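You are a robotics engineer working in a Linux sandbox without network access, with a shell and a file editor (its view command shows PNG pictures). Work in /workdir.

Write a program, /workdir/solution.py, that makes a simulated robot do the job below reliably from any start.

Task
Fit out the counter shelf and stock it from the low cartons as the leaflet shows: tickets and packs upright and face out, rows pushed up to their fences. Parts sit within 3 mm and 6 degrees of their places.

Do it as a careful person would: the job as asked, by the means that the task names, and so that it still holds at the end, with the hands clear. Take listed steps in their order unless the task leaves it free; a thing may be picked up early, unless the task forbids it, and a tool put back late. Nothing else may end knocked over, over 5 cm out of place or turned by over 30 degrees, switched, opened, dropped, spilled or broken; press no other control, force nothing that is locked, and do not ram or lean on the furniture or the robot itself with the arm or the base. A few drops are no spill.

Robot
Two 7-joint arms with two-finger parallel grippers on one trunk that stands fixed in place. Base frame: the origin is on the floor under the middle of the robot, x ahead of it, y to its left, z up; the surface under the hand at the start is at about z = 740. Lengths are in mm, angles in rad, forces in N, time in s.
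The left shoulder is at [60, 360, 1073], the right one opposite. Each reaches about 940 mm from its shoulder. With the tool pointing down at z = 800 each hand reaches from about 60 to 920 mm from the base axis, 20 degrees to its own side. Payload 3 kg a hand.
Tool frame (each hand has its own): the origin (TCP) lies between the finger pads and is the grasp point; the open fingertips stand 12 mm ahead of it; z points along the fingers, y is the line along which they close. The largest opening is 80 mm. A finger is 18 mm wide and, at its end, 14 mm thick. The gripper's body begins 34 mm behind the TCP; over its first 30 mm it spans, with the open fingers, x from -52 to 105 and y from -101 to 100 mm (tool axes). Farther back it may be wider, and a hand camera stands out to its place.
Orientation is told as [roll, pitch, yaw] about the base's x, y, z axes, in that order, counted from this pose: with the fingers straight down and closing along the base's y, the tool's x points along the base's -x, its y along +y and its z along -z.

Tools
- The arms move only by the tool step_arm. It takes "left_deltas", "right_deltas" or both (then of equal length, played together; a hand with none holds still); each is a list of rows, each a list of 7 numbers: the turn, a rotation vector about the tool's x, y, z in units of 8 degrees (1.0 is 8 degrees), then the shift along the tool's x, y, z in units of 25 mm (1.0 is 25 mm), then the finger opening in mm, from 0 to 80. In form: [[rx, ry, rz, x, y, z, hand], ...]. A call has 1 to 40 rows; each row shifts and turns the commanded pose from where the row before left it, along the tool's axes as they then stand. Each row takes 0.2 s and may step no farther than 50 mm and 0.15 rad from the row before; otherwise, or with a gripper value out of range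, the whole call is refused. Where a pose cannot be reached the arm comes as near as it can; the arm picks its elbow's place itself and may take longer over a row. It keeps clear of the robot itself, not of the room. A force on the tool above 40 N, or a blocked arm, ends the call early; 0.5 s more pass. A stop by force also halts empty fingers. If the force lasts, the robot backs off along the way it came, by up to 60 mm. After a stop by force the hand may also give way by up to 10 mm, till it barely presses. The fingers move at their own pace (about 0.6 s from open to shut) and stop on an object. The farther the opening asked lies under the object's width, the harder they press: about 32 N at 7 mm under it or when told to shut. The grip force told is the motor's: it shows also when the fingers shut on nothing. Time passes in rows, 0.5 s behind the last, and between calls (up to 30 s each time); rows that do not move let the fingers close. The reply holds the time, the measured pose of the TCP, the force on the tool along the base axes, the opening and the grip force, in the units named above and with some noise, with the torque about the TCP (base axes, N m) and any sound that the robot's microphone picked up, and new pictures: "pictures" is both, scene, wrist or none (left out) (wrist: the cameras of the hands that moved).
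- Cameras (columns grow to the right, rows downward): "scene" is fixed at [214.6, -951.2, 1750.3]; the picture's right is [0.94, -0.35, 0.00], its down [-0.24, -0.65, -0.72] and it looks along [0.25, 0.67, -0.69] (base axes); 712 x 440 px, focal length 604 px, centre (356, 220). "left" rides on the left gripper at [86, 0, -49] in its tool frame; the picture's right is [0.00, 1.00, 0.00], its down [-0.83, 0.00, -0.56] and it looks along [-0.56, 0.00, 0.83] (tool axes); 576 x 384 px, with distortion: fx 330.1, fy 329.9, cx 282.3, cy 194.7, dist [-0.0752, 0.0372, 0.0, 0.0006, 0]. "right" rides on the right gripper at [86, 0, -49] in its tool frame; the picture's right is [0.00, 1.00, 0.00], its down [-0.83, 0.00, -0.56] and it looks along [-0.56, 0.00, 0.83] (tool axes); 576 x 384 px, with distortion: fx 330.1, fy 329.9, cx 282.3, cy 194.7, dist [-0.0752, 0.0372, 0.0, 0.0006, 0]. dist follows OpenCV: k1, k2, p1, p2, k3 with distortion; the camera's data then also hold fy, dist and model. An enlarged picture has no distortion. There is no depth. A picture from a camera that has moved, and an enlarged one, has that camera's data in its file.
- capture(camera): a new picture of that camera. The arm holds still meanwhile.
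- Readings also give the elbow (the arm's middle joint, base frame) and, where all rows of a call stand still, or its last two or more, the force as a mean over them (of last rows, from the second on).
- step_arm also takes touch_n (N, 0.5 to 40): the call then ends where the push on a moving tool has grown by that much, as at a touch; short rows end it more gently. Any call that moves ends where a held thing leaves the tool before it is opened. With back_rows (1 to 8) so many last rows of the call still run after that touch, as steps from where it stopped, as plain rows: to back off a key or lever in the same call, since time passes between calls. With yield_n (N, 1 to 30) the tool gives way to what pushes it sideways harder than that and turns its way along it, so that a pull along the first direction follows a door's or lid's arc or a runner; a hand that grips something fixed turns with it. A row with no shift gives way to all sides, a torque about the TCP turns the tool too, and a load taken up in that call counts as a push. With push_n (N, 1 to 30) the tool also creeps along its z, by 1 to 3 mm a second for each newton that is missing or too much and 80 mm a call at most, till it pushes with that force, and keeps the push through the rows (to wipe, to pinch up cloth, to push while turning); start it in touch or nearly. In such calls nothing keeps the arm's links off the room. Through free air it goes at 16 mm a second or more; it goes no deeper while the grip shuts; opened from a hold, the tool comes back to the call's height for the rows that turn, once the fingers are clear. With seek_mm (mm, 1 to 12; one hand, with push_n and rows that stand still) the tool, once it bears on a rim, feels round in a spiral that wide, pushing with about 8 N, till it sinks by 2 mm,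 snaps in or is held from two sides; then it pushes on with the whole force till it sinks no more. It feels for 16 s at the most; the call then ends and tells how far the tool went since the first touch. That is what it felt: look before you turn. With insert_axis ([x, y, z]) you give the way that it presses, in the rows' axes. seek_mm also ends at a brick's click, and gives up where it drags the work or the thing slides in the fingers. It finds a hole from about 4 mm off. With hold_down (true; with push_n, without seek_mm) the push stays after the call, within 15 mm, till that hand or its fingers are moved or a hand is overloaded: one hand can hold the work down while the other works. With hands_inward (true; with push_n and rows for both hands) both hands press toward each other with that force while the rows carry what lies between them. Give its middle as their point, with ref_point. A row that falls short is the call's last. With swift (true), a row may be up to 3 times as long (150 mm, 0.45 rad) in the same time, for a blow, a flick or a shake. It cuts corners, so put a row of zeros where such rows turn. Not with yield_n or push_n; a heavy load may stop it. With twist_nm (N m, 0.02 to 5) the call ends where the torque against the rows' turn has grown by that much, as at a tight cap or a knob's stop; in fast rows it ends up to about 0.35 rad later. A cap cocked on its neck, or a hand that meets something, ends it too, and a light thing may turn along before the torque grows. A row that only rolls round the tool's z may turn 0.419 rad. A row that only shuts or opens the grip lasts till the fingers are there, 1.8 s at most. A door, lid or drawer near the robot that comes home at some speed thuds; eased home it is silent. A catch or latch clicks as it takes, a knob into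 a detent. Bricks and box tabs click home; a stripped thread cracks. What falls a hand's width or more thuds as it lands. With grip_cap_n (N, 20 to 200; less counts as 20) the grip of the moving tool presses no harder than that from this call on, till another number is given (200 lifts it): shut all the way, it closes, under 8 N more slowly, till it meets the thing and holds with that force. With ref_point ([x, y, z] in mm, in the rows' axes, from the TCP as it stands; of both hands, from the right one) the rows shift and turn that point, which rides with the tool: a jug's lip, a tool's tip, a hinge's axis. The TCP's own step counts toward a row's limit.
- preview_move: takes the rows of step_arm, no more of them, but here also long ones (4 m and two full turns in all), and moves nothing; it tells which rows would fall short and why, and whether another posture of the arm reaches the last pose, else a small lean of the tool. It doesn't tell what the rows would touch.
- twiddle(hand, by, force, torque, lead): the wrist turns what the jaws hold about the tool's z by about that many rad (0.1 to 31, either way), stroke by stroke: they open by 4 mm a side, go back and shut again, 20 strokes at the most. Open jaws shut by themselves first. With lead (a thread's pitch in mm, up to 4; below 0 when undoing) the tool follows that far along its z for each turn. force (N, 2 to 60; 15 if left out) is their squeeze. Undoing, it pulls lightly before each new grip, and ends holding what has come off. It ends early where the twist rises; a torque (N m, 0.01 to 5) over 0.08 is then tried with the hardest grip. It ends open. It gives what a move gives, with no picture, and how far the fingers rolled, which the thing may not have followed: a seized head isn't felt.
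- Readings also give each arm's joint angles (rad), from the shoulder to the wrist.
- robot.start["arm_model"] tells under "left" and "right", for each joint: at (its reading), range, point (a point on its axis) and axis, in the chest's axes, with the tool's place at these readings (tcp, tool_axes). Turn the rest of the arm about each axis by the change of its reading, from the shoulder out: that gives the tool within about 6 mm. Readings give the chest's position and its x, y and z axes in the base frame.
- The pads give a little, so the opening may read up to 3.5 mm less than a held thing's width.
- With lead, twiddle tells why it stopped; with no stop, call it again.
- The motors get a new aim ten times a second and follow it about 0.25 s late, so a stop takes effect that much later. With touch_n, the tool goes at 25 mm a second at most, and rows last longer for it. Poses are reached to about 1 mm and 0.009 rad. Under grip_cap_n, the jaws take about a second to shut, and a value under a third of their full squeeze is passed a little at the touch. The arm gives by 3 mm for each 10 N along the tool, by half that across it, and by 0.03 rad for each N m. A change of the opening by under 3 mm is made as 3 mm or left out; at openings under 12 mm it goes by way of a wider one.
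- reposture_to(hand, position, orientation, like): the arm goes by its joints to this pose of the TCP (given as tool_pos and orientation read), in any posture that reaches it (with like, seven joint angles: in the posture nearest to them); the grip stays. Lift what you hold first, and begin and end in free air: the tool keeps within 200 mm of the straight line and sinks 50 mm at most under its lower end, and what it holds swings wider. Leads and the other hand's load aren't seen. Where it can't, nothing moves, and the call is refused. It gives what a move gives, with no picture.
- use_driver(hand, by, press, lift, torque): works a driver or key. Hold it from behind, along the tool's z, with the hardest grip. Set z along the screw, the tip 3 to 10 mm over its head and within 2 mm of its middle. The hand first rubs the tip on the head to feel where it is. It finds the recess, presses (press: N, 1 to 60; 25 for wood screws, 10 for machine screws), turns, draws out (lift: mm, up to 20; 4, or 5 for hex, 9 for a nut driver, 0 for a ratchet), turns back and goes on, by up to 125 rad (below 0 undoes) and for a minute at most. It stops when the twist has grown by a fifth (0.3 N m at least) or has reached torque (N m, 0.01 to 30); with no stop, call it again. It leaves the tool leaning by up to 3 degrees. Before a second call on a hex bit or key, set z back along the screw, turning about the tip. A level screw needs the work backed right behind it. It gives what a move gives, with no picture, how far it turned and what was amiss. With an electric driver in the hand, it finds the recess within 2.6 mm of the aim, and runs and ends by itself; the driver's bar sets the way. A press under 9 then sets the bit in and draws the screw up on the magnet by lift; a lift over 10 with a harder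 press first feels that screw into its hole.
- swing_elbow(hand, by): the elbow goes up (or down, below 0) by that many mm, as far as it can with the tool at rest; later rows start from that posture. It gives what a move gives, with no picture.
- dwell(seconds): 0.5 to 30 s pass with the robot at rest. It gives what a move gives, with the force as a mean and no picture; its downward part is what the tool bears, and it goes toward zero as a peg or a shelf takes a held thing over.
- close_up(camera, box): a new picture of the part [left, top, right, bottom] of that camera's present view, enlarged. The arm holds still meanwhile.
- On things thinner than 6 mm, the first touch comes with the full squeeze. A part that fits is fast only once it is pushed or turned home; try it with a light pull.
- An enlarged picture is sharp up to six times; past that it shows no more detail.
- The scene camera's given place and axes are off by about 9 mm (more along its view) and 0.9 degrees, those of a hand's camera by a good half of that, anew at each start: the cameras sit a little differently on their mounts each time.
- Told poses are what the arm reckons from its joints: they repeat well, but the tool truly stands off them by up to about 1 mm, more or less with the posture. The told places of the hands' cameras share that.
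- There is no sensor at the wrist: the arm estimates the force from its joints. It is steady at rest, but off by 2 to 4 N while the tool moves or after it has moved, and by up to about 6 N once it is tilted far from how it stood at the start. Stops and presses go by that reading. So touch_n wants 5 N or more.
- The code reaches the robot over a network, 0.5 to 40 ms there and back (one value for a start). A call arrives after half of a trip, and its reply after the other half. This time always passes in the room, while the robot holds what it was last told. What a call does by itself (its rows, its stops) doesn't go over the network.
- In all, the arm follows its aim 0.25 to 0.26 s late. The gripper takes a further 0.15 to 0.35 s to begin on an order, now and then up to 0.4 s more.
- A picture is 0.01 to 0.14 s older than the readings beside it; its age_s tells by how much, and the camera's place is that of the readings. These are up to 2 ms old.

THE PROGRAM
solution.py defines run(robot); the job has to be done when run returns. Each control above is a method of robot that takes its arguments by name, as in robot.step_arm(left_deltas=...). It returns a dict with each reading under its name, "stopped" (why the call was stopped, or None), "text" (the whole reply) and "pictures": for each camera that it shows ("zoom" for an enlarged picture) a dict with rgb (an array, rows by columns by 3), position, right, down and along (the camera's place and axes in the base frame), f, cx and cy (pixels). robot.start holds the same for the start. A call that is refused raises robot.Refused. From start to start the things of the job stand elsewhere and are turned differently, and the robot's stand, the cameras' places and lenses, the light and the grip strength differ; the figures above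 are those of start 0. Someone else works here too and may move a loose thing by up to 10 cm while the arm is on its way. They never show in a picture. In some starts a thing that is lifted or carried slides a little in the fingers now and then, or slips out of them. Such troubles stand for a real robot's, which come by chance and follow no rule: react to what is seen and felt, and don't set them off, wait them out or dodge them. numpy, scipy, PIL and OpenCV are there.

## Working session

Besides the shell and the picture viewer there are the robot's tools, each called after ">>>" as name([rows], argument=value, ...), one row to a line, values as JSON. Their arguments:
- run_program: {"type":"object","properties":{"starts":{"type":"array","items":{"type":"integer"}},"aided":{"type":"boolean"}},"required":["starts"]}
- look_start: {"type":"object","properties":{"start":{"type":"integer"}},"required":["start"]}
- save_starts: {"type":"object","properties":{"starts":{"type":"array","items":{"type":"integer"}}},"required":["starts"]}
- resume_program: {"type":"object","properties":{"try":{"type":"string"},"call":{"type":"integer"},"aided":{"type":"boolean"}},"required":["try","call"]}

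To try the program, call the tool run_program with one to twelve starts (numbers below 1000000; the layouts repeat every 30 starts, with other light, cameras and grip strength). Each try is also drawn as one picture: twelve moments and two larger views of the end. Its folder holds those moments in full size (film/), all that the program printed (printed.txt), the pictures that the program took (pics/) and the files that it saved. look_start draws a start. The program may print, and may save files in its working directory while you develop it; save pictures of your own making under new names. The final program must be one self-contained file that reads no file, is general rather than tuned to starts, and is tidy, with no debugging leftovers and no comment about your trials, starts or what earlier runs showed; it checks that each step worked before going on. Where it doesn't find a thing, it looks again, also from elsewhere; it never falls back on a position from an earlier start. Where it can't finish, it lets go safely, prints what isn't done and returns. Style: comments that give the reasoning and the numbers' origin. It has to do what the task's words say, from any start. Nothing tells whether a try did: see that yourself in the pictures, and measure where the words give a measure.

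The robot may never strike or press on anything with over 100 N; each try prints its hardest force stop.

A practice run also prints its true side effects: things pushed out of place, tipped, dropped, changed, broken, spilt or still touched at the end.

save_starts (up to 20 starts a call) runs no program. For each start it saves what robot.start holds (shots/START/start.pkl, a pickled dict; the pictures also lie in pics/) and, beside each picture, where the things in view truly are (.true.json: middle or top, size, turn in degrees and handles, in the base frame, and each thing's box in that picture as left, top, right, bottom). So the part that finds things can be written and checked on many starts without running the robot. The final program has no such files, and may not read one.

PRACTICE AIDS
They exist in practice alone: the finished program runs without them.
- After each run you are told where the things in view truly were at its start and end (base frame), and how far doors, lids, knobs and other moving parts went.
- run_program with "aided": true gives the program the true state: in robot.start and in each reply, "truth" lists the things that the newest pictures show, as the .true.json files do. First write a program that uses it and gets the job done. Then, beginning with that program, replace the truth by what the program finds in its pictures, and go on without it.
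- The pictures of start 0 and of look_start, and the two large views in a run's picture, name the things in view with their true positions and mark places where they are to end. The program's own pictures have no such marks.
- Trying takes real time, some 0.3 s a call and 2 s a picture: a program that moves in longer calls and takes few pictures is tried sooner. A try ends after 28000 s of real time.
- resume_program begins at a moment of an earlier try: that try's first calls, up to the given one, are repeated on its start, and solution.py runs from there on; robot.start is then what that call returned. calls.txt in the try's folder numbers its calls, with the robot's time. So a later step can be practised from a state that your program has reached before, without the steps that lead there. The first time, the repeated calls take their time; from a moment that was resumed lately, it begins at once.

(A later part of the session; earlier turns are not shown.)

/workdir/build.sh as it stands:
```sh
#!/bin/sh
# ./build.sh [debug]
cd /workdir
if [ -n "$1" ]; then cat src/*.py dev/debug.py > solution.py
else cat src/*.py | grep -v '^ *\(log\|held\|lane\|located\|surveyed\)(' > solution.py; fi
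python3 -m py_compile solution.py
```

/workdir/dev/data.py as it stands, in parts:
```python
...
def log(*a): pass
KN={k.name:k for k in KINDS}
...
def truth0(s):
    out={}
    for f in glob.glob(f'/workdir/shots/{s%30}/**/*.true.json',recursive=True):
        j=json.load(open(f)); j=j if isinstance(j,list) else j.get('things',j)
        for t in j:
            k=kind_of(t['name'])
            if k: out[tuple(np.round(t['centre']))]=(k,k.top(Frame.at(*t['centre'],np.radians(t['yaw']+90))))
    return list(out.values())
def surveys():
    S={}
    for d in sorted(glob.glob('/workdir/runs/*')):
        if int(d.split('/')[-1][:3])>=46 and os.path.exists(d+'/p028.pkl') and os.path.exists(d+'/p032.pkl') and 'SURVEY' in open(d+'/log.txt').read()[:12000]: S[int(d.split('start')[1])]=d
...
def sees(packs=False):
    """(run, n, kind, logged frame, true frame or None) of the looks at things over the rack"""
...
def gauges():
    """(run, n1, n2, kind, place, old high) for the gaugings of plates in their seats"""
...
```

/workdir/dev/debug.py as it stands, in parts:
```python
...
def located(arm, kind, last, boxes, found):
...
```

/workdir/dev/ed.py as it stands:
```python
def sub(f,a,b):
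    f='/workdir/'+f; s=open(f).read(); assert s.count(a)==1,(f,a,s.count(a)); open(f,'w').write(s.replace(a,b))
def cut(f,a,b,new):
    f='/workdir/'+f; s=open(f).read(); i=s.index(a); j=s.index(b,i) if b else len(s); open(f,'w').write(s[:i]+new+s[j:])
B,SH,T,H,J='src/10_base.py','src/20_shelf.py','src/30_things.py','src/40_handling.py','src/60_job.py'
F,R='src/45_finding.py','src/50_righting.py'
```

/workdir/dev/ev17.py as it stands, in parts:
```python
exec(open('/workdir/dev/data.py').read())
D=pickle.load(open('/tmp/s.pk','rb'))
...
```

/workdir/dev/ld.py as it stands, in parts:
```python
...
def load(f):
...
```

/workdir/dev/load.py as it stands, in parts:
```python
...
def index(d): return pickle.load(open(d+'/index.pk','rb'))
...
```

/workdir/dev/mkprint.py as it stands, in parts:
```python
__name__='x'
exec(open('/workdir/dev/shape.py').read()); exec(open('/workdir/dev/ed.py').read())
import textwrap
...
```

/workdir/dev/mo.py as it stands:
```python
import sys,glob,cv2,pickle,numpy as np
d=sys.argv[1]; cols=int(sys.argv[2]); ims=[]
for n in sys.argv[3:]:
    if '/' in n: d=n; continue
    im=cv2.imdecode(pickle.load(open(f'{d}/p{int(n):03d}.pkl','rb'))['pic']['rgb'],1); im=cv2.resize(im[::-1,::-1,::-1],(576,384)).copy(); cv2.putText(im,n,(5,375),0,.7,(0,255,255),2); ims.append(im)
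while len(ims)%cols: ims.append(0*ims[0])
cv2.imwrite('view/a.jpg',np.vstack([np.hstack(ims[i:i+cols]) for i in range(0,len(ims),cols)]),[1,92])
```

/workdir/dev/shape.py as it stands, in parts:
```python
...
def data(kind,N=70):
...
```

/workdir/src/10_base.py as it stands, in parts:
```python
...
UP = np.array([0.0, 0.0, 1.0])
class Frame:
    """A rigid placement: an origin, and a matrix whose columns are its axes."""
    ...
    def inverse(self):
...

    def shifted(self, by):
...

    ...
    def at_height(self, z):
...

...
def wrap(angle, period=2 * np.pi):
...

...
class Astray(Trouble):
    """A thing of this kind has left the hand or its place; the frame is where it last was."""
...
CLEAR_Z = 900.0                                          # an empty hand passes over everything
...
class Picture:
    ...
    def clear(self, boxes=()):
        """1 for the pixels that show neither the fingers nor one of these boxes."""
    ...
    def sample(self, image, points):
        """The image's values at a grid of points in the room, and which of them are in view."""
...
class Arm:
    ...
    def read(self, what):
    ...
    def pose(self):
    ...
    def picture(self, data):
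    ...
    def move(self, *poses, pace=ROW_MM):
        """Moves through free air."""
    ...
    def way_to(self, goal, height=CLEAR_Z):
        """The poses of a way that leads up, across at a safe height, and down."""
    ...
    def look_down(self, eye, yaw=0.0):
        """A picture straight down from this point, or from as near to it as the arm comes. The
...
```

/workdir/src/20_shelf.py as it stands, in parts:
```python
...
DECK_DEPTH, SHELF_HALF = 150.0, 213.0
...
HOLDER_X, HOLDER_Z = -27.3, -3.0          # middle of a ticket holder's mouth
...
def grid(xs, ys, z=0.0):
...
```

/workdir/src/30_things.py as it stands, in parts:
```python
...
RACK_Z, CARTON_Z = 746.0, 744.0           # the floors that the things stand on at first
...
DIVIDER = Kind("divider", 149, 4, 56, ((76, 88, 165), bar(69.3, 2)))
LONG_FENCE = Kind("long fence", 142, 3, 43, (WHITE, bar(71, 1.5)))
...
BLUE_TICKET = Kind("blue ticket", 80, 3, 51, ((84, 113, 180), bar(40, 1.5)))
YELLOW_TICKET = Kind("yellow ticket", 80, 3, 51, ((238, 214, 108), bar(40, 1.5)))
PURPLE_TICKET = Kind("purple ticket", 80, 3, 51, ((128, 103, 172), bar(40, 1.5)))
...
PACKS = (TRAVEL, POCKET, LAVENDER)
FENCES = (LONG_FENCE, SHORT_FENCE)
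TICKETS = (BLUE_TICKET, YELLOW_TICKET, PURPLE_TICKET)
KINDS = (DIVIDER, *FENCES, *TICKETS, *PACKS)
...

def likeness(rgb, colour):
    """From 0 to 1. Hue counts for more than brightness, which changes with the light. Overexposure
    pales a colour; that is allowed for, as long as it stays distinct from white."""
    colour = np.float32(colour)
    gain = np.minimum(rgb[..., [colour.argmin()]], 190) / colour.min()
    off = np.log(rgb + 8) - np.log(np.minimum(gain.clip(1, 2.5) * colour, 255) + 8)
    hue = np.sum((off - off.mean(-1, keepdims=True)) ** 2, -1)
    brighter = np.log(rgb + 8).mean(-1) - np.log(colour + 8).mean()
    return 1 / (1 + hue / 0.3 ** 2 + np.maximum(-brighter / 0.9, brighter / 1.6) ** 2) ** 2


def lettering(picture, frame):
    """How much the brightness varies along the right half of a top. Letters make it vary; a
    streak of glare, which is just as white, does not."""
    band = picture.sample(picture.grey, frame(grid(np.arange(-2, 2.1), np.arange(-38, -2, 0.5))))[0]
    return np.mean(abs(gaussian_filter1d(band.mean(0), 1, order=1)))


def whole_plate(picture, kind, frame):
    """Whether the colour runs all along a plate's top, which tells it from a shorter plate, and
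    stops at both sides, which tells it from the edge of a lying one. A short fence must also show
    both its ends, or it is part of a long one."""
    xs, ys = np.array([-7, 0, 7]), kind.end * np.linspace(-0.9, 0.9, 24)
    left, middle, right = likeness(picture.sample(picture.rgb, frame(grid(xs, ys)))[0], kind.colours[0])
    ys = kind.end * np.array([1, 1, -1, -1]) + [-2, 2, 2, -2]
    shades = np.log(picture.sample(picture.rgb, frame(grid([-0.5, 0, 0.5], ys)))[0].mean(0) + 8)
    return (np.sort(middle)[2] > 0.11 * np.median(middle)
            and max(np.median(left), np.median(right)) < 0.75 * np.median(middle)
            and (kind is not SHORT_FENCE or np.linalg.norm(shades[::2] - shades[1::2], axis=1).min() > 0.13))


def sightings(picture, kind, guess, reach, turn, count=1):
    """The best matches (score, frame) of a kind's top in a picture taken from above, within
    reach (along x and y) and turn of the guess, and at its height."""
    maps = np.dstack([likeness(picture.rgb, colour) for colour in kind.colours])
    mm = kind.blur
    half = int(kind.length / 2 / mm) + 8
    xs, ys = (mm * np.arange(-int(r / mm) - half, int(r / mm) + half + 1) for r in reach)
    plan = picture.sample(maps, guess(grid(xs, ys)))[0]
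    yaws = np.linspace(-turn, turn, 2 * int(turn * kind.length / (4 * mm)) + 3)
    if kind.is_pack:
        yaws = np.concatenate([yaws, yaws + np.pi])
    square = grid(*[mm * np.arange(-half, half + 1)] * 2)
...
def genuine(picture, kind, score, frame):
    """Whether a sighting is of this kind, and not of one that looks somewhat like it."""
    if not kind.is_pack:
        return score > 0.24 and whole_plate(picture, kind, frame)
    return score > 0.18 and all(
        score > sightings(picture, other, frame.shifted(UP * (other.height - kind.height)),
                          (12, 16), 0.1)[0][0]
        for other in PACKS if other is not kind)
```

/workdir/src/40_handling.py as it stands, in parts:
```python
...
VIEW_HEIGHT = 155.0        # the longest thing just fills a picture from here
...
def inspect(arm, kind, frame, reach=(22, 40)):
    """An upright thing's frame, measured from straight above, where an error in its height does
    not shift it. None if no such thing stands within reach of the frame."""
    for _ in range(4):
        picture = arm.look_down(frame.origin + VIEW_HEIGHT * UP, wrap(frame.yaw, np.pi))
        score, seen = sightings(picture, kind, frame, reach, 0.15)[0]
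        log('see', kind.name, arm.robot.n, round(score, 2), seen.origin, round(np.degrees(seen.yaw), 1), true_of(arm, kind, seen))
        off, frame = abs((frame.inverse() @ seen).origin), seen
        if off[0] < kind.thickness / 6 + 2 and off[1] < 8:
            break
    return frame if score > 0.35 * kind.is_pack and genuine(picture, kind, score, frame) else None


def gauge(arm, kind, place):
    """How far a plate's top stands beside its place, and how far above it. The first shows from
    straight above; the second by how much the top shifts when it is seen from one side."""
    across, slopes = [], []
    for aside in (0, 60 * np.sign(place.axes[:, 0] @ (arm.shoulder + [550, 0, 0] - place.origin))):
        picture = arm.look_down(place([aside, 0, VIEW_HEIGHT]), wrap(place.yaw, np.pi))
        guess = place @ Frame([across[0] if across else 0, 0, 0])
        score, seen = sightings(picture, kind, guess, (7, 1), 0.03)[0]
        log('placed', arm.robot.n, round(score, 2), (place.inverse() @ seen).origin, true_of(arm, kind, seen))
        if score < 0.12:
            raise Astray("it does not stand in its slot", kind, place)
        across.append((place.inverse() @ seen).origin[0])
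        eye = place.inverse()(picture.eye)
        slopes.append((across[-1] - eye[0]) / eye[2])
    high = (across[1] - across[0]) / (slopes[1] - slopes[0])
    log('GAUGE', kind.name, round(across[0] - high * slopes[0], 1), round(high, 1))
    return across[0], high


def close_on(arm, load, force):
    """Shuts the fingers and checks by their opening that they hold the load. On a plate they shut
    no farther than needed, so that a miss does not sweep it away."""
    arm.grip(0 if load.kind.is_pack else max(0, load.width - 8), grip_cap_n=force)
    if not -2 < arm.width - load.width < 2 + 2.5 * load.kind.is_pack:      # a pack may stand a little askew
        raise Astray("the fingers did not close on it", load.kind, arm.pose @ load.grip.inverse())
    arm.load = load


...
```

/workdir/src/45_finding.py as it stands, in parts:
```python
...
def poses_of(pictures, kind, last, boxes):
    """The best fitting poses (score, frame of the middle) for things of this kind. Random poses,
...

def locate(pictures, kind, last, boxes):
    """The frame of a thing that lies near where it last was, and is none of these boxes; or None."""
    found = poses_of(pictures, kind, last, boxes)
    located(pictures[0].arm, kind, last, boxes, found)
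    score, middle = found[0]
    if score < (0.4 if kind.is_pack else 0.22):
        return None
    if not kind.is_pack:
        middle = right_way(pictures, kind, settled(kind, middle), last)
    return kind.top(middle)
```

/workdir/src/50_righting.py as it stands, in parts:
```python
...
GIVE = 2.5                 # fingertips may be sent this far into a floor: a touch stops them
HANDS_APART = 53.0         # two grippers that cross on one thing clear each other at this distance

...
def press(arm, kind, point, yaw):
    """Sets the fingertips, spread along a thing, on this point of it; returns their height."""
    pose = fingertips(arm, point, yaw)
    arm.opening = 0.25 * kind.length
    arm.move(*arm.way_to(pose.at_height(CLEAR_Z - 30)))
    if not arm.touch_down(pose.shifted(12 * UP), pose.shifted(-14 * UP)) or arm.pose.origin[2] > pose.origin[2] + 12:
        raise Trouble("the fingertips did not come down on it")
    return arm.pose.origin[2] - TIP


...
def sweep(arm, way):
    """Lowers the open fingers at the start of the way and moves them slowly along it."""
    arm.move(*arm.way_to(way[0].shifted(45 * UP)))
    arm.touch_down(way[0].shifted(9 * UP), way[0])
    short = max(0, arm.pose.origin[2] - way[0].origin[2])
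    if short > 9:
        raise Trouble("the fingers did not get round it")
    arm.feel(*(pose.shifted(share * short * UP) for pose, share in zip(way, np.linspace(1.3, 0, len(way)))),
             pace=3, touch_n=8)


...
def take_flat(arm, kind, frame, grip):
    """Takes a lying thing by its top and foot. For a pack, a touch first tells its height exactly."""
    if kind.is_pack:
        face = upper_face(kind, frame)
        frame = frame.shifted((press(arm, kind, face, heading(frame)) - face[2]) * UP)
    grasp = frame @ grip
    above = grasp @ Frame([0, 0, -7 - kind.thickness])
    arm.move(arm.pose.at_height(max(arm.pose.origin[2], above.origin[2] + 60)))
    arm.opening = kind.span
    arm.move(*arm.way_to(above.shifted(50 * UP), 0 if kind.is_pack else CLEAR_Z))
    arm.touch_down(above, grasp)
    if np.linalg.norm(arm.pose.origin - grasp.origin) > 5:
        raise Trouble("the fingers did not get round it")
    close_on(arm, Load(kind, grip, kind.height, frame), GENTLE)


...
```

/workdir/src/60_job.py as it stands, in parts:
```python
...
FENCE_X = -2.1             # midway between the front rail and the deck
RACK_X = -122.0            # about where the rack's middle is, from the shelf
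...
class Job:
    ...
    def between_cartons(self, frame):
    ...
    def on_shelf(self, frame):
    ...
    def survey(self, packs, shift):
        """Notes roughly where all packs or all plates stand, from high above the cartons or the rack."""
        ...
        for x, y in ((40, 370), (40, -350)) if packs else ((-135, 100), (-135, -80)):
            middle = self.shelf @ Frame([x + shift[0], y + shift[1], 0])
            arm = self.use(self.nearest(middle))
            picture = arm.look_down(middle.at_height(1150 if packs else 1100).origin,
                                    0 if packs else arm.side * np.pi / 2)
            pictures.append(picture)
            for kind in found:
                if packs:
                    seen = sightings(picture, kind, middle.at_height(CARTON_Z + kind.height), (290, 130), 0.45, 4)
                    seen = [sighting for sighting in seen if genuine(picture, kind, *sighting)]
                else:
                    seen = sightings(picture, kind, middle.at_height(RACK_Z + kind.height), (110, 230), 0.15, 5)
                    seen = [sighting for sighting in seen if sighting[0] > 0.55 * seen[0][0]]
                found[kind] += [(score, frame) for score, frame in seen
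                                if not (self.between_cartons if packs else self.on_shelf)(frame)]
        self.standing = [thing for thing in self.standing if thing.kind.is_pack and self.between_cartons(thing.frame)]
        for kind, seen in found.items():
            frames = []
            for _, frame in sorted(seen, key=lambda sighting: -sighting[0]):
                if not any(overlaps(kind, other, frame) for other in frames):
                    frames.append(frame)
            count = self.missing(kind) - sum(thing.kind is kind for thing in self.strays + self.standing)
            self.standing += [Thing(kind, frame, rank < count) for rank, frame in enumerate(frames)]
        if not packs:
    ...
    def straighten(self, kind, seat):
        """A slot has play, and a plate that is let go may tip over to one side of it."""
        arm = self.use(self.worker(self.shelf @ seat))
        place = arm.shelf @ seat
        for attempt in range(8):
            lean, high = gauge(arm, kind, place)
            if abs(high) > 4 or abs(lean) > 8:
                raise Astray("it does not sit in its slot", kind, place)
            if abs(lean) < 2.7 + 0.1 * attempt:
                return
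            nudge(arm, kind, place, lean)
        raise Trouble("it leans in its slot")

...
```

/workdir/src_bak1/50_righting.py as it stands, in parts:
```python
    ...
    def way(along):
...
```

View /workdir/view/a.jpg

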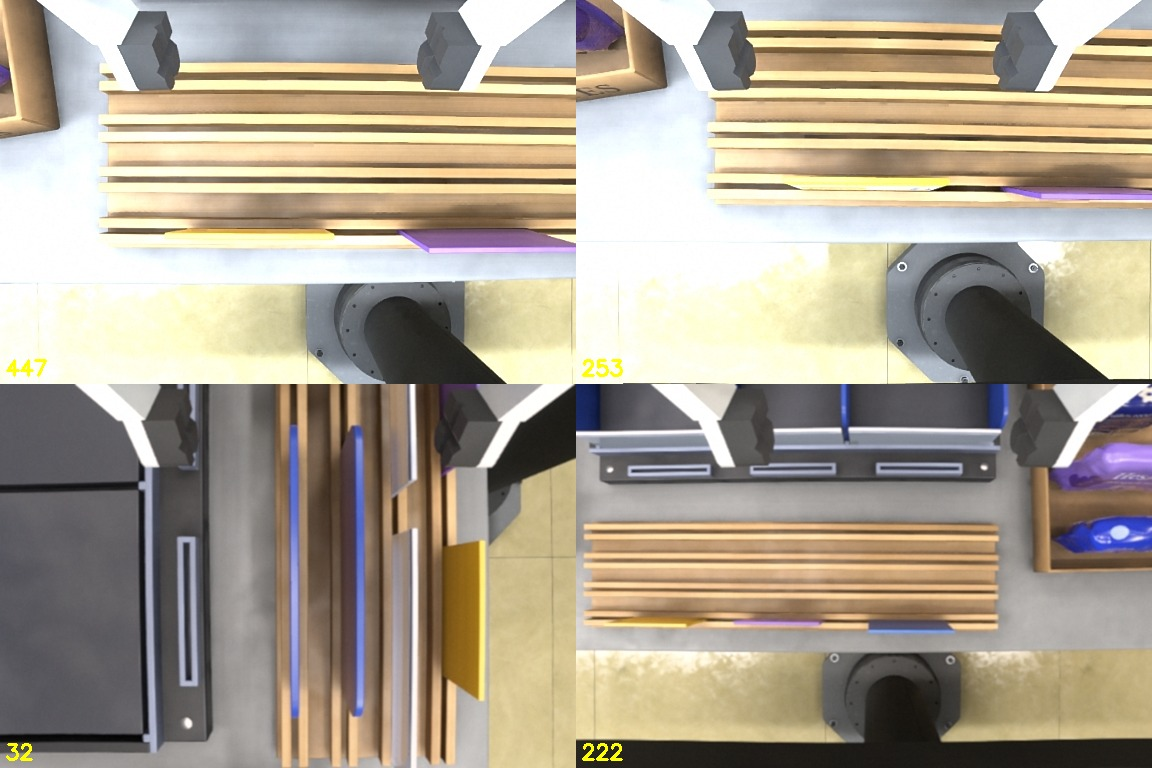

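```bash
cd /workdir && cat > /tmp/e4.py <<'EOF'
exec(open('/workdir/dev/ed.py').read())
cut(T,'def likeness','def lettering','''def likeness(rgb, colour):
    """From 0 to 1. Hue counts for more than brightness, which changes with the light. Overexposure
    pales a colour; that is allowed for, down to 0.6 of its saturation."""
    colour = np.float32(colour)
    gain = np.minimum(rgb[..., [colour.argmin()]], 255 * (colour.min() / colour.max()) ** 0.6) / colour.min()
    off = np.log(rgb + 8) - np.log(np.minimum(gain.clip(1, 2.5) * colour, 255) + 8)
    hue = np.sum((off - off.mean(-1, keepdims=True)) ** 2, -1)
    brighter = np.log(rgb + 8).mean(-1) - np.log(colour + 8).mean()
    return 1 / (1 + hue / 0.3 ** 2 + np.maximum(-brighter / 0.9, brighter / 1.6) ** 2) ** 2


''')
sub(T,'(238, 214, 108)','(238, 207, 92)')
cut(T,'def whole_plate','def sightings','''def whole_plate(picture, kind, frame):
    """Whether a plate's top shows no break, which tells it from shorter plates in a line, and stops at
    both sides, which tells it from the edge of a lying one. A short plate must also show both its
    ends, or it is part of something longer. Shades that differ by under 0.15 may be mere shading."""
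    ys = np.linspace(-1, 1, int(2 * kind.end) + 7) * (kind.end + 3)
    lines = picture.sample(picture.rgb, frame(grid([-7, -0.5, 0, 0.5, 7], ys)))[0]
    left, middle, right = np.median(likeness(lines[::2], kind.colours[0] * picture.arm.cast), 1)
    shades = np.log(lines[1:4].mean(0) + 8)
    steps = np.linalg.norm(shades[4:] - shades[:-4], axis=1)
    ends, within = min(steps[:3].max(), steps[-3:].max()), steps[abs(ys[2:-2]) < 0.8 * kind.end].max()
    return (max(left, right) < 0.75 * middle and within < (0.4 if kind is DIVIDER else 0.22)
            and (kind in (DIVIDER, LONG_FENCE) or ends > 0.15))


''')
sub(T,'likeness(picture.rgb, colour) for','likeness(picture.rgb, colour * picture.arm.cast) for')
sub(T,'''        for other in PACKS if other is not kind)
''','''        for other in PACKS if other is not kind)


def vetted(picture, kind, guess, reach, turn, count):
    """Sightings, the best first, with 1 added to the scores of the genuine ones."""
    return sorted(((min(score, 1) + genuine(picture, kind, score, frame), frame)
                   for score, frame in sightings(picture, kind, guess, reach, turn, count)),
                  key=lambda sighting: -sighting[0])
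''')
sub(H,'''        score, seen = sightings(picture, kind, frame, reach, 0.15)[0]
''','''        score, seen = vetted(picture, kind, frame, reach, 0.15, 1 if kind.is_pack else 3)[0]
''')
sub(H,'''    return frame if score > 0.35 * kind.is_pack and genuine(picture, kind, score, frame) else None''','''    return frame if score > 1 + 0.35 * kind.is_pack else None''')
sub(J,'''                    seen = sightings(picture, kind, middle.at_height(CARTON_Z + kind.height), (290, 130), 0.45, 4)
                    seen = [sighting for sighting in seen if genuine(picture, kind, *sighting)]
                else:
                    seen = sightings(picture, kind, middle.at_height(RACK_Z + kind.height), (110, 230), 0.15, 5)
                    seen = [sighting for sighting in seen if sighting[0] > 0.55 * seen[0][0]]
                found[kind] += [(score, frame) for score, frame in seen
                                if not (self.between_cartons if packs else self.on_shelf)(frame)]
''','''                    seen = vetted(picture, kind, middle.at_height(CARTON_Z + kind.height), (290, 130), 0.45, 4)
                    found[kind] += [(score, frame) for score, frame in seen
                                    if score > 1 and not self.between_cartons(frame)]
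                else:       # from this far a true plate may fail its vetting, so good matches are kept too
                    seen = vetted(picture, kind, middle.at_height(RACK_Z + kind.height), (110, 230), 0.15, 10)
                    found[kind] += [(score, frame) for score, frame in seen[:5]
                                    if score > 0.2 and not self.on_shelf(frame)]
''')
EOF
python3 /tmp/e4.py
python3 - <<'EOF'
s=open('/workdir/dev/data.py').read()
s+='''def survey_pics(d):
    t=open(d+'/log.txt').read(); t=t[:t.index('SURVEY')]
    return [int(n) for n in re.findall(r"#(\\d+) .*'pictures'",t)][-2:]
'''
open('/workdir/dev/data.py','w').write(s)
EOF
cat > dev/ev18.py <<'EOF'
# the plates' survey, offline
exec(open('/workdir/dev/data.py').read())
from multiprocessing import Pool
import time
cv2.setNumThreads(1)
def surveyed(j): pass
def one(a):
    s,d=a; P=[load(d,n) for n in survey_pics(d)]; t0=time.time()
    job=Job.__new__(Job); job.shelf=P[0].arm.shelf; job.placed={}; job.standing=[]; job.strays=[]; job.rack_place=None; job.rack=(job.shelf@Frame([RACK_X,0,0])).at_height(RACK_Z)
    arm=types.SimpleNamespace(side=1,look_down=lambda *a:P.pop(0)); job.nearest=lambda *a:arm; job.use=lambda a:a
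    SC={}; v=globals()['vetted0']
    def vet(*a):
        r=v(*a); SC.update({id(f):(sc,f) for sc,f in r}); return r
    globals()['vetted']=vet
    job.survey(False,(0,0)); out=[]; lo=9
    for k,f,sure in job.standing:
        ok=any(kk is k and np.all(abs(t.inverse()(f.origin))<[7,7,3]) for kk,t in truth0(s)); sc=SC[id(f)][0]
        if ok: lo=min(lo,sc)
        if ok!=sure or ok!=(sc>1): out.append(f"{k.name[:3]}{'+' if ok else '-'}{'S' if sure else ''}{sc:.2f}")
    miss=[kk.name for kk,t in truth0(s) if not kk.is_pack and not any(k is kk and np.all(abs(t.inverse()(f.origin))<[7,7,3]) for k,f,_ in job.standing)]
    return f"{s} n{len(job.standing)} lo{lo:.2f} {' '.join(out)} {miss or ''} {time.time()-t0:.0f}s"
vetted0=vetted
if __name__=='__main__':
    S=[(s,d) for s,d in surveys().items() if not sys.argv[1:] or str(s) in sys.argv[1:]]
    with Pool(2) as P: print(*P.map(one,S,1),sep=' | ')
EOF
time python3 dev/ev18.py
```

```text
66 n30 lo0.31 blu-1.39 yel+S0.31  4s | 69 n30 lo1.38   4s | 71 n27 lo1.50   4s | 75 n30 lo1.44   4s | 68 n33 lo0.22 blu-1.36 yel+S0.22  4s | 73 n24 lo1.45   4s | 74 n36 lo1.37 pur-1.27  4s | 76 n31 lo1.47 pur-1.31  4s | 77 n27 lo1.47 blu-S1.44  4s | 78 n29 lo1.46 div-1.31  4s | 79 n27 lo1.39   4s | 80 n31 lo1.41   4s | 81 n19 lo1.28   4s | 82 n28 lo0.34 yel+S0.34  4s | 83 n30 lo1.48   4s | 84 n27 lo1.51 blu-1.41  4s | 85 n30 lo1.42 blu-1.38  5s | 86 n34 lo1.46 lon-1.24  4s | 87 n29 lo1.44   4s | 88 n27 lo1.34   4s | 89 n29 lo1.49   4s | 90 n28 lo1.48   4s | 91 n33 lo1.48   4s | 92 n29 lo1.37   4s | 93 n29 lo1.37 blu-1.30  4s | 94 n32 lo1.46   4s | 95 n29 lo1.42   4s | 96 n27 lo1.25   4s | 97 n29 lo1.44   4s | 98 n28 lo1.51 blu-1.34  4s | 99 n29 lo1.46   4s
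real	1m8.927s
user	2m11.846s
sys	0m0.182s
```

```bash
cd /workdir && cat > dev/ev16.py <<'EOF'
# true and false plate sightings in close pictures
exec(open('/workdir/dev/data.py').read())
from multiprocessing import Pool
cv2.setNumThreads(1)
def one(a):
    d,n,k,f,real=a; k=KN[k]; p=load(d,n); s=int(d.split('start')[1]); out=[]; ID=f"{d[14:17]}_{s}:{n}"
    for kk in KINDS[:6]:
        for i,(sc,g) in enumerate(vetted(p,kk,f.at_height(RACK_Z+kk.height),(22,40),.15,3)):
            tr=any(k2 is kk and np.all(abs(t.inverse()(g.origin))<[9,6,3]) for k2,t in truth0(s)); off=f.inverse()(g.origin)[:2].round(1)
            if kk is k and real and i==0: out.append(('pos',ID,kk.name,round(float(sc),2),off))
            elif sc>1 and not tr: out.append(('neg',ID,kk.name,round(float(sc),2),off,k.name))
    return out
if __name__=='__main__':
    U={}
    for d,n,k,f,sc,tr in sees():
        if sys.argv[1:] and d[14:17] not in sys.argv[1:]: continue
        if tr: U.setdefault((d.split('start')[1],tuple(tr.origin)),(d,n,k.name,f,1))
        elif '063_start92' in d and 240<n<272 or '063_start96' in d and 146<n<200: U[d,n]=(d,n,k.name,f,0)
    with Pool(2) as P: D=sum(P.map(one,list(U.values())),[])
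    for k in KINDS[:6]: print(k.name,np.percentile([g[3] for g in D if g[0]=='pos' and g[2]==k.name],[0,10,50,100]))
    for g in D:
        if g[0]=='neg' or g[3]<1 or abs(g[4]).max()>.8: print(*g)
EOF
time python3 dev/ev16.py
```

```text
divider [0.54 1.45 1.56 1.7 ]
long fence [1.46 1.52 1.62 1.78]
short fence [1.62 1.68 1.75 1.83]
blue ticket [1.61 1.63 1.71 1.8 ]
yellow ticket [1.44 1.56 1.62 1.75]
purple ticket [1.67 1.69 1.72 1.83]
pos 046_66:117 divider 0.63 [ 0. -0.]
pos 046_66:135 divider 0.61 [-0.   0.1]
pos 046_69:36 divider 1.57 [31. -0.]
neg 046_69:36 blue ticket 1.39 [ 0.  31.7] divider
neg 046_69:69 blue ticket 1.36 [-0.2 31.8] divider
pos 046_69:89 divider 0.63 [ 0. -0.]
neg 046_71:32 blue ticket 1.44 [ 0.1 31.8] divider
neg 046_71:270 long fence 1.41 [-22.9 154.7] short fence
neg 046_75:50 blue ticket 1.45 [-0.  31.8] divider
neg 046_75:68 blue ticket 1.3 [  0.  -31.8] divider
pos 047_68:51 divider 0.57 [0.1 0.1]
neg 047_68:68 blue ticket 1.35 [  0.  -32.3] divider
neg 047_74:50 blue ticket 1.43 [-0.  31.9] divider
neg 047_74:68 blue ticket 1.45 [-0.1 31.6] divider
neg 048_76:36 blue ticket 1.39 [-0.1 32. ] divider
neg 048_76:92 blue ticket 1.41 [ -0.  -24.2] divider
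neg 048_77:36 blue ticket 1.46 [ 0.  31.8] divider
neg 048_77:54 blue ticket 1.42 [-0.  31.9] divider
neg 048_77:158 blue ticket 1.58 [-30.6  24.5] long fence
neg 048_79:32 blue ticket 1.43 [-0.  31.7] divider
neg 048_79:50 blue ticket 1.39 [-0.1 31.8] divider
neg 049_80:54 blue ticket 1.44 [-0.1 31.8] divider
neg 049_80:132 divider 1.26 [ -29.8 -151.2] short fence
neg 049_82:32 blue ticket 1.48 [ 0.  31.8] divider
neg 060_84:36 blue ticket 1.34 [  0.  -32.1] divider
pos 060_84:75 divider 0.6 [-0. -0.]
neg 060_85:36 blue ticket 1.41 [ 0.1 32.1] divider
pos 061_88:139 divider 0.63 [-0. -0.]
neg 061_89:36 blue ticket 1.47 [-0.1 32. ] divider
neg 061_89:54 blue ticket 1.48 [-0.1 31.8] divider
pos 063_92:447 yellow ticket 1.44 [ 1.2 -0.1]
neg 063_93:32 blue ticket 1.48 [-0.  31.8] divider
pos 063_95:74 divider 0.54 [-0. -0.]
neg 063_96:36 blue ticket 1.42 [-0.  31.8] divider
neg 063_96:62 blue ticket 1.4 [-0.  32.2] divider
neg 063_98:54 blue ticket 1.38 [-0.1 26.8] divider
neg 063_99:36 blue ticket 1.44 [-0.1 32. ] divider
neg 063_99:70 blue ticket 1.4 [-0.1 27.6] divider
real	1m32.111s
user	2m59.389s
sys	0m0.256s
```

```bash
cd /workdir; sed -n '/  L406 /,/  L450 /p' runs/063_start96/log.txt | grep -v "^way\|pictures\|0\.59\|0\.6[0-9]*, " | cut -c1-200; python3 dev/mo.py runs/063_start96 2 414 422 428 436
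```

```text
  L406 0.27/0.22 [ 384 -287  771] [-151    0  -29] 
MOVE shove
   #407 t737.5 r n11 [429.4, -339.9, 825.3] [0.0, -0.005, 2.075] F[2.9, 0.3, 0.1] w22.0/22 g0.0  
   #408 t738.5 r n1 [429.9, -340.0, 822.1] [-0.002, -0.004, 2.074] F[2.1, 0.7, -0.3] w22.1/22 g0.0 {'touch_n': 7} stopped in row 1 (right hand): the force on the tool changed by as much as was asked; 
   #409 t739.6 r n21 [429.7, -339.8, 822.0] [-0.003, -0.004, 2.074] F[2.2, -0.3, 0.7] w21.8/22 g0.1 {'touch_n': 5.5} stopped in row 3 (right hand): the force on the tool changed by as much as was aske
TROUBLE the fingers did not get round it
   #410 t741.5 r n7 [429.1, -340.3, 900.0] [-0.003, -0.002, 2.074] F[1.8, 0.0, -0.5] w22.0/22 g0.1  
   #411 t744.6 r n13 [401.8, -619.6, 1050.6] [0.007, 0.002, 0.801] F[1.2, 0.3, 0.3] w22.0/22 g0.0  
   #412 reposture_to [-0.15, -0.372, -0.475, 2.475, -0.199, 1.014, -1.295]
RACK 3.891391614454944 -1.5 0.008000000000000118
  L422 0.29/0.24 [ 400 -283  756] [-3  0 52] 
MOVE take
MOVE draw
MOVE gap
GAP 24.50981925374805 True 1.5098192537480486
MOVE drag
MOVE graze
   #423 t767.4 r n8 [410.2, -284.2, 822.3] [-0.003, 0.0, 1.513] F[-0.3, -1.0, 4.0] w30.2/30 g0.1  stopped in row 8 (right hand): the force on the tool passed its limit at 60 N (the readings are from a
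TROUBLE the right arm was stopped: stopped in row 8 (right hand): the force on the tool passed its limit at 60 N (the readings are from after the stop); the commanded pose is now the measured one
   #424 t769.4 r n7 [409.9, -284.5, 898.9] [-0.002, 0.0, 1.513] F[2.2, -0.2, -0.7] w30.5/30 g0.1  
   #425 t772.2 r n11 [400.0, -619.4, 1049.6] [0.005, 0.0, 0.798] F[2.2, 0.2, -0.1] w30.5/30 g0.1  
   #426 reposture_to [-0.14, -0.379, -0.489, 2.48, -0.204, 1.014, -1.286]
RACK 4.965235993077557 -0.5 1.1102230246251565e-16
  L436 0.27/0.22 [ 399 -283  755] [-3  0 57] 
MOVE take
MOVE draw
MOVE gap
GAP 25.001678878953726 True 2.001678878953726
MOVE drag
MOVE graze
   #437 t795.2 r n8 [411.0, -283.6, 822.2] [-0.003, -0.005, 1.52] F[1.5, -0.1, 3.0] w29.8/30 g0.0  stopped in row 8 (right hand): the force on the tool passed its limit at 85 N (the readings are from 
TROUBLE the right arm was stopped: stopped in row 8 (right hand): the force on the tool passed its limit at 85 N (the readings are from after the stop); the commanded pose is now the measured one
   #438 t797.1 r n7 [411.1, -283.7, 899.3] [0.0, -0.006, 1.52] F[2.1, 1.4, 0.3] w30.0/30 g0.1  
   #440 reposture_to [-0.147, -0.382, -0.478, 2.482, -0.208, 1.012, -1.285]
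TROUBLE it has fallen and could not be stood up
===== short fence -2.1 0.0
RACK 4.430008719514349 -0.5 0.004000000000000115
  L450 0.26/0.25 [ 405 -283  764] [177   0 -29] 
```

View /workdir/view/a.jpg

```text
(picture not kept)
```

```bash
cd /workdir && sed -n 244,256p src/45_finding.py && cat > /tmp/e5.py <<'EOF'
exec(open('/workdir/dev/ed.py').read())
cut(T,'def whole_plate','def sightings','''def whole_plate(picture, kind, frame):
    """Whether a plate's colour runs all along its top and stops at both sides, unlike at the edge of a
    lying one. A flat top shows no break in its shade, unlike plates in a line; and a short plate
    shows both its ends, unlike a part of something longer. Mere shading makes steps of up to 0.13."""
    ys = np.linspace(-1, 1, int(2 * kind.end) + 7) * (kind.end + 3)
    lines = picture.sample(picture.rgb, frame(grid([-7, -0.5, 0, 0.5, 7], ys)))[0]
    left, middle, right = likeness(lines[::2, 8:-8], kind.colours[0] * picture.arm.cast)
    shades = np.log(lines[1:4].mean(0) + 8)
    steps = np.linalg.norm(shades[4:] - shades[:-4], axis=1)
    return (np.percentile(middle, 10) > 0.11 * np.median(middle)
            and max(np.median(left), np.median(right)) < 0.75 * np.median(middle)
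            and (kind is DIVIDER or steps[7:-7].max() < 0.22)
            and (kind in (DIVIDER, LONG_FENCE) or min(steps[:3].max(), steps[-3:].max()) > 0.15))


def top_band(picture, kind, frame, doubt):
    """How well a plate's top shows beside this frame, and how far beside it. Its faces have much the
    same colour, so the top is told as a bright band between two edges. A band that is off by the
    doubt counts half."""
    xs, half = np.arange(-10, 10.1, 0.25), 2 * kind.thickness
    shades = np.median(picture.sample(picture.rgb, frame(grid(xs, kind.end * np.linspace(-0.8, 0.8, 33))))[0], 1)
    edges = np.linalg.norm(5 * gaussian_filter1d(np.log(shades + 8), 2, 0, order=1), axis=1).clip(0, 0.6)
    weights = likeness(shades, kind.colours[0] * picture.arm.cast) * shades.mean(1) / np.mean(kind.colours[0])
    xs, scores = xs[half:-half], weights[half:-half] * np.sqrt(edges[2 * half:] * edges[:-2 * half])
    best = np.argmax(scores / (1 + (xs / doubt) ** 2))
    return scores[best], xs[best]


''')
cut(H,'''    across, slopes = [], []''','def close_on','''    across, slopes = [0], []
    for aside, doubt in ((0, 20), (60 * np.sign(place.axes[:, 0] @ (arm.shoulder + [550, 0, 0] - place.origin)), 3.5)):
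        picture = arm.look_down(place([aside, 0, VIEW_HEIGHT]), wrap(place.yaw, np.pi))
        score, off = top_band(picture, kind, place @ Frame([across[-1], 0, 0]), doubt)
        log('placed', arm.robot.n, round(score, 2), off, true_of(arm, kind, place @ Frame([across[-1] + off, 0, 0])))
        if score < 0.06:
            raise Astray("it does not stand in its slot", kind, place)
        across.append(across[-1] + off)
        eye = place.inverse()(picture.eye)
        slopes.append((across[-1] - eye[0]) / eye[2])
    high = (across[2] - across[1]) / (slopes[1] - slopes[0])
    log('GAUGE', kind.name, round(across[1], 1), round(high, 1))
    return across[1], high


''')
sub(J,'if abs(high) > 4 or abs(lean) > 8:','if abs(high) > 6 or abs(lean) > 7:      # the lowest rim is 9 mm up; the play is under 6 mm')
sub(R,'''    arm.move(*arm.way_to(pose.at_height(CLEAR_Z - 30)))''','''    arm.move(*arm.way_to(pose.at_height(WARY_Z)))''')
sub(R,'''arm.way_to(way[0].shifted(45 * UP))''','''arm.way_to(way[0].at_height(WARY_Z))''')
sub(R,'''    arm.move(arm.pose.at_height(max(arm.pose.origin[2], above.origin[2] + 60)))
    arm.opening = kind.span
    arm.move(*arm.way_to(above.shifted(50 * UP), 0 if kind.is_pack else CLEAR_Z))
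''','''    arm.move(arm.pose.at_height(max(arm.pose.origin[2], WARY_Z)))
    arm.opening = kind.span
    arm.move(*arm.way_to(above.at_height(WARY_Z), 0 if kind.is_pack else CLEAR_Z))
''')
sub(R,'''HANDS_APART = 53.0 ''','''WARY_Z = 870.0             # under this the fingertips could meet a pack, so they go down by touch
HANDS_APART = 53.0 ''')
cut(F,'def locate(',None,'''def locate(pictures, kind, last, boxes):
    """The frame of a thing that lies near where it last was, and is none of these boxes; or None. A
    half hidden plate matches weakly, which is believed only where plates are carried."""
    found = poses_of(pictures, kind, last, boxes)
    located(pictures[0].arm, kind, last, boxes, found)
    score, middle = found[0]
    likely = not kind.is_pack and abs(pictures[0].arm.shelf.inverse()(middle.origin)[1]) < SHELF_HALF + 30
    if score < (0.22 if likely else 0.4):
'''+open('/workdir/'+F).read().split("    if score < (0.4 if kind.is_pack else 0.22):\n")[1])
EOF
python3 /tmp/e5.py; ./build.sh d; cat > dev/ev19.py <<'EOF'
# gauge offline; and scores of empty seats
exec(open('/workdir/dev/data.py').read())
def true_of(*a): pass
SC=[]
def log(*a):
    if a[0]=='placed': SC.append(a[2])
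R=[];E=[]
for d,a,b,k,place,old in gauges():
    if sys.argv[1:] and d[14:17] not in sys.argv[1:]: continue
    p,q=load(d,a),load(d,b); ID=f"{d[14:17]}_{d.split('start')[1]}:{b}"
    def go(k,place):
        P=[p,q]; SC.clear(); arm=types.SimpleNamespace(shoulder=np.zeros(3),robot=types.SimpleNamespace(n=0),look_down=lambda *a:P.pop(0))
        try: return (*gauge(arm,k,place),min(SC))
        except Astray: return 99,99,min(SC)
    R.append((ID,k.name,*go(k,place)))
    if k in FENCES: E.append((ID,*go(TICKETS[len(E)%3],place@Frame([HOLDER_X-FENCE_X,0,8]))))
for w in ('div','fence','ticket'): print(w,*np.percentile([r[2:] for r in R if w in r[1]],[0,2,50,98,100],axis=0).T)
print([(r[0],r[1][:3],round(r[3])) for r in R if abs(r[3])>4])
print('empty passed',[(e[0],np.round(e[1:],2)) for e in E if abs(e[1])<=7 and abs(e[2])<=6][:5],sum(abs(e[1])<=7 and abs(e[2])<=6 for e in E),len(E))
EOF
python3 dev/ev19.py; python3 dev/ev16.py | grep -v "neg.*blue ticket.*divider"
```

```text
def locate(pictures, kind, last, boxes):
    """The frame of a thing that lies near where it last was, and is none of these boxes; or None."""
    found = poses_of(pictures, kind, last, boxes)
    located(pictures[0].arm, kind, last, boxes, found)
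    score, middle = found[0]
    if score < (0.4 if kind.is_pack else 0.22):
        return None
    if not kind.is_pack:
        middle = right_way(pictures, kind, settled(kind, middle), last)
    return kind.top(middle)
div [-4.   -2.04 -0.25  3.09  3.5 ] [-4.01 -2.01  0.    1.33  5.58] [0.25 0.35 0.52 0.67 0.74]
fence [-3.5  -3.25  0.    2.    2.25] [-1.28 -0.66  0.    5.02  8.57] [0.13 0.21 0.46 0.65 0.66]
ticket [-5.75 -5.5   0.    4.5   5.25] [-3.31 -2.64 -0.65  1.07  1.31] [0.17 0.18 0.4  0.66 0.67]
[('046_66:133', 'div', -4), ('047_73:362', 'lon', 9), ('047_73:442', 'lon', 8), ('063_92:131', 'div', 6)]
empty passed [('063_97:124', array([ 3.  , -2.45,  0.06]))] 1 75
divider [0.57 1.49 1.56 1.7 ]
long fence [1.46 1.52 1.62 1.78]
short fence [1.62 1.68 1.75 1.83]
blue ticket [1.61 1.63 1.71 1.8 ]
yellow ticket [1.44 1.56 1.62 1.75]
purple ticket [1.67 1.69 1.72 1.83]
pos 046_69:36 divider 1.57 [31. -0.]
neg 046_71:270 long fence 1.41 [-22.9 154.7] short fence
pos 047_68:51 divider 0.57 [0.1 0.1]
neg 047_73:604 divider 1.27 [-0.1 30.7] blue ticket
neg 048_77:158 blue ticket 1.58 [-30.6  24.5] long fence
neg 049_80:132 divider 1.26 [ -29.8 -151.2] short fence
pos 063_92:447 yellow ticket 1.44 [ 1.2 -0.1]
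neg 063_96:187 divider 1.25 [-30.1 -24.5] short fence
```

```bash
cd /workdir && cat > /tmp/e6.py <<'EOF'
exec(open('/workdir/dev/ed.py').read())
sub(H,'score < 0.06','score < 0.08')
sub(J,'abs(lean) > 7:  ','abs(lean) > 7.5:  ')
sub(H,'''        score, seen = vetted(picture, kind, frame, reach, 0.15, 1 if kind.is_pack else 3)[0]
''','''        score, seen = max(vetted(picture, kind, frame, reach, 0.15, 1 if kind.is_pack else 3),
                          key=lambda sighting: sighting[0] - np.linalg.norm(sighting[1].origin - frame.origin) / 200)
''')
EOF
python3 /tmp/e6.py; ./build.sh d; cat > dev/ev20.py <<'EOF'
# packs: close looks and rows, old against new
exec(open('/workdir/dev/data.py').read())
from multiprocessing import Pool
cv2.setNumThreads(1)
def one(a):
    d,n,k,f,old=a; k=KN[k]; p=load(d,n); sc,g=sightings(p,k,f,(22,40),.15)[0]
    oth=max(sightings(p,o,g.shifted(UP*(o.height-k.height)),(12,16),.1)[0][0] for o in PACKS if o is not k); off=f.inverse()@g
    return f"{d[14:17]}_{d.split('start')[1]}:{n}",k.name,old,sc,sc-oth,abs(off.origin[0]),abs(off.origin[1]),abs(off.yaw)
if __name__=='__main__':
    U=[(d,n,k.name,f,sc) for d,n,k,f,sc,tr in sees(True) if sc>.3 and (not sys.argv[1:] or d[14:17] in sys.argv[1:])]
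    with Pool(2) as P: R=P.map(one,U)
    for k in PACKS: print(k.name,*np.percentile([r[2:] for r in R if r[1]==k.name],[0,10,50,100],axis=0).T)
    print([(r[0],r[1][:3],np.round(r[2:],2)) for r in R if r[3]<.42 or r[4]<.1 or r[6]>2 or r[7]>.1])
EOF
python3 dev/ev20.py
```

```text
travel pack [0.5  0.53 0.6  0.75] [0.48 0.56 0.62 0.73] [0.26 0.34 0.4  0.5 ] [0.   0.   0.06 1.64] [0.   0.   0.02 0.17] [0.   0.   0.   0.05]
pocket pack [0.38 0.44 0.53 0.67] [0.38 0.47 0.55 0.68] [0.23 0.28 0.31 0.39] [0.   0.01 0.03 0.28] [0.   0.01 0.02 0.19] [0.   0.   0.   0.01]
lavender pack [0.43 0.49 0.56 0.64] [0.43 0.49 0.57 0.64] [0.35 0.35 0.44 0.5 ] [0.   0.   0.02 0.13] [0.   0.   0.01 0.23] [0. 0. 0. 0.]
[('049_80:263', 'poc', array([0.39, 0.39, 0.27, 0.01, 0.01, 0.  ])), ('049_80:280', 'poc', array([0.39, 0.39, 0.27, 0.03, 0.02, 0.  ])), ('049_83:316', 'poc', array([0.38, 0.38, 0.23, 0.02, 0.02, 0.  ]))]
```

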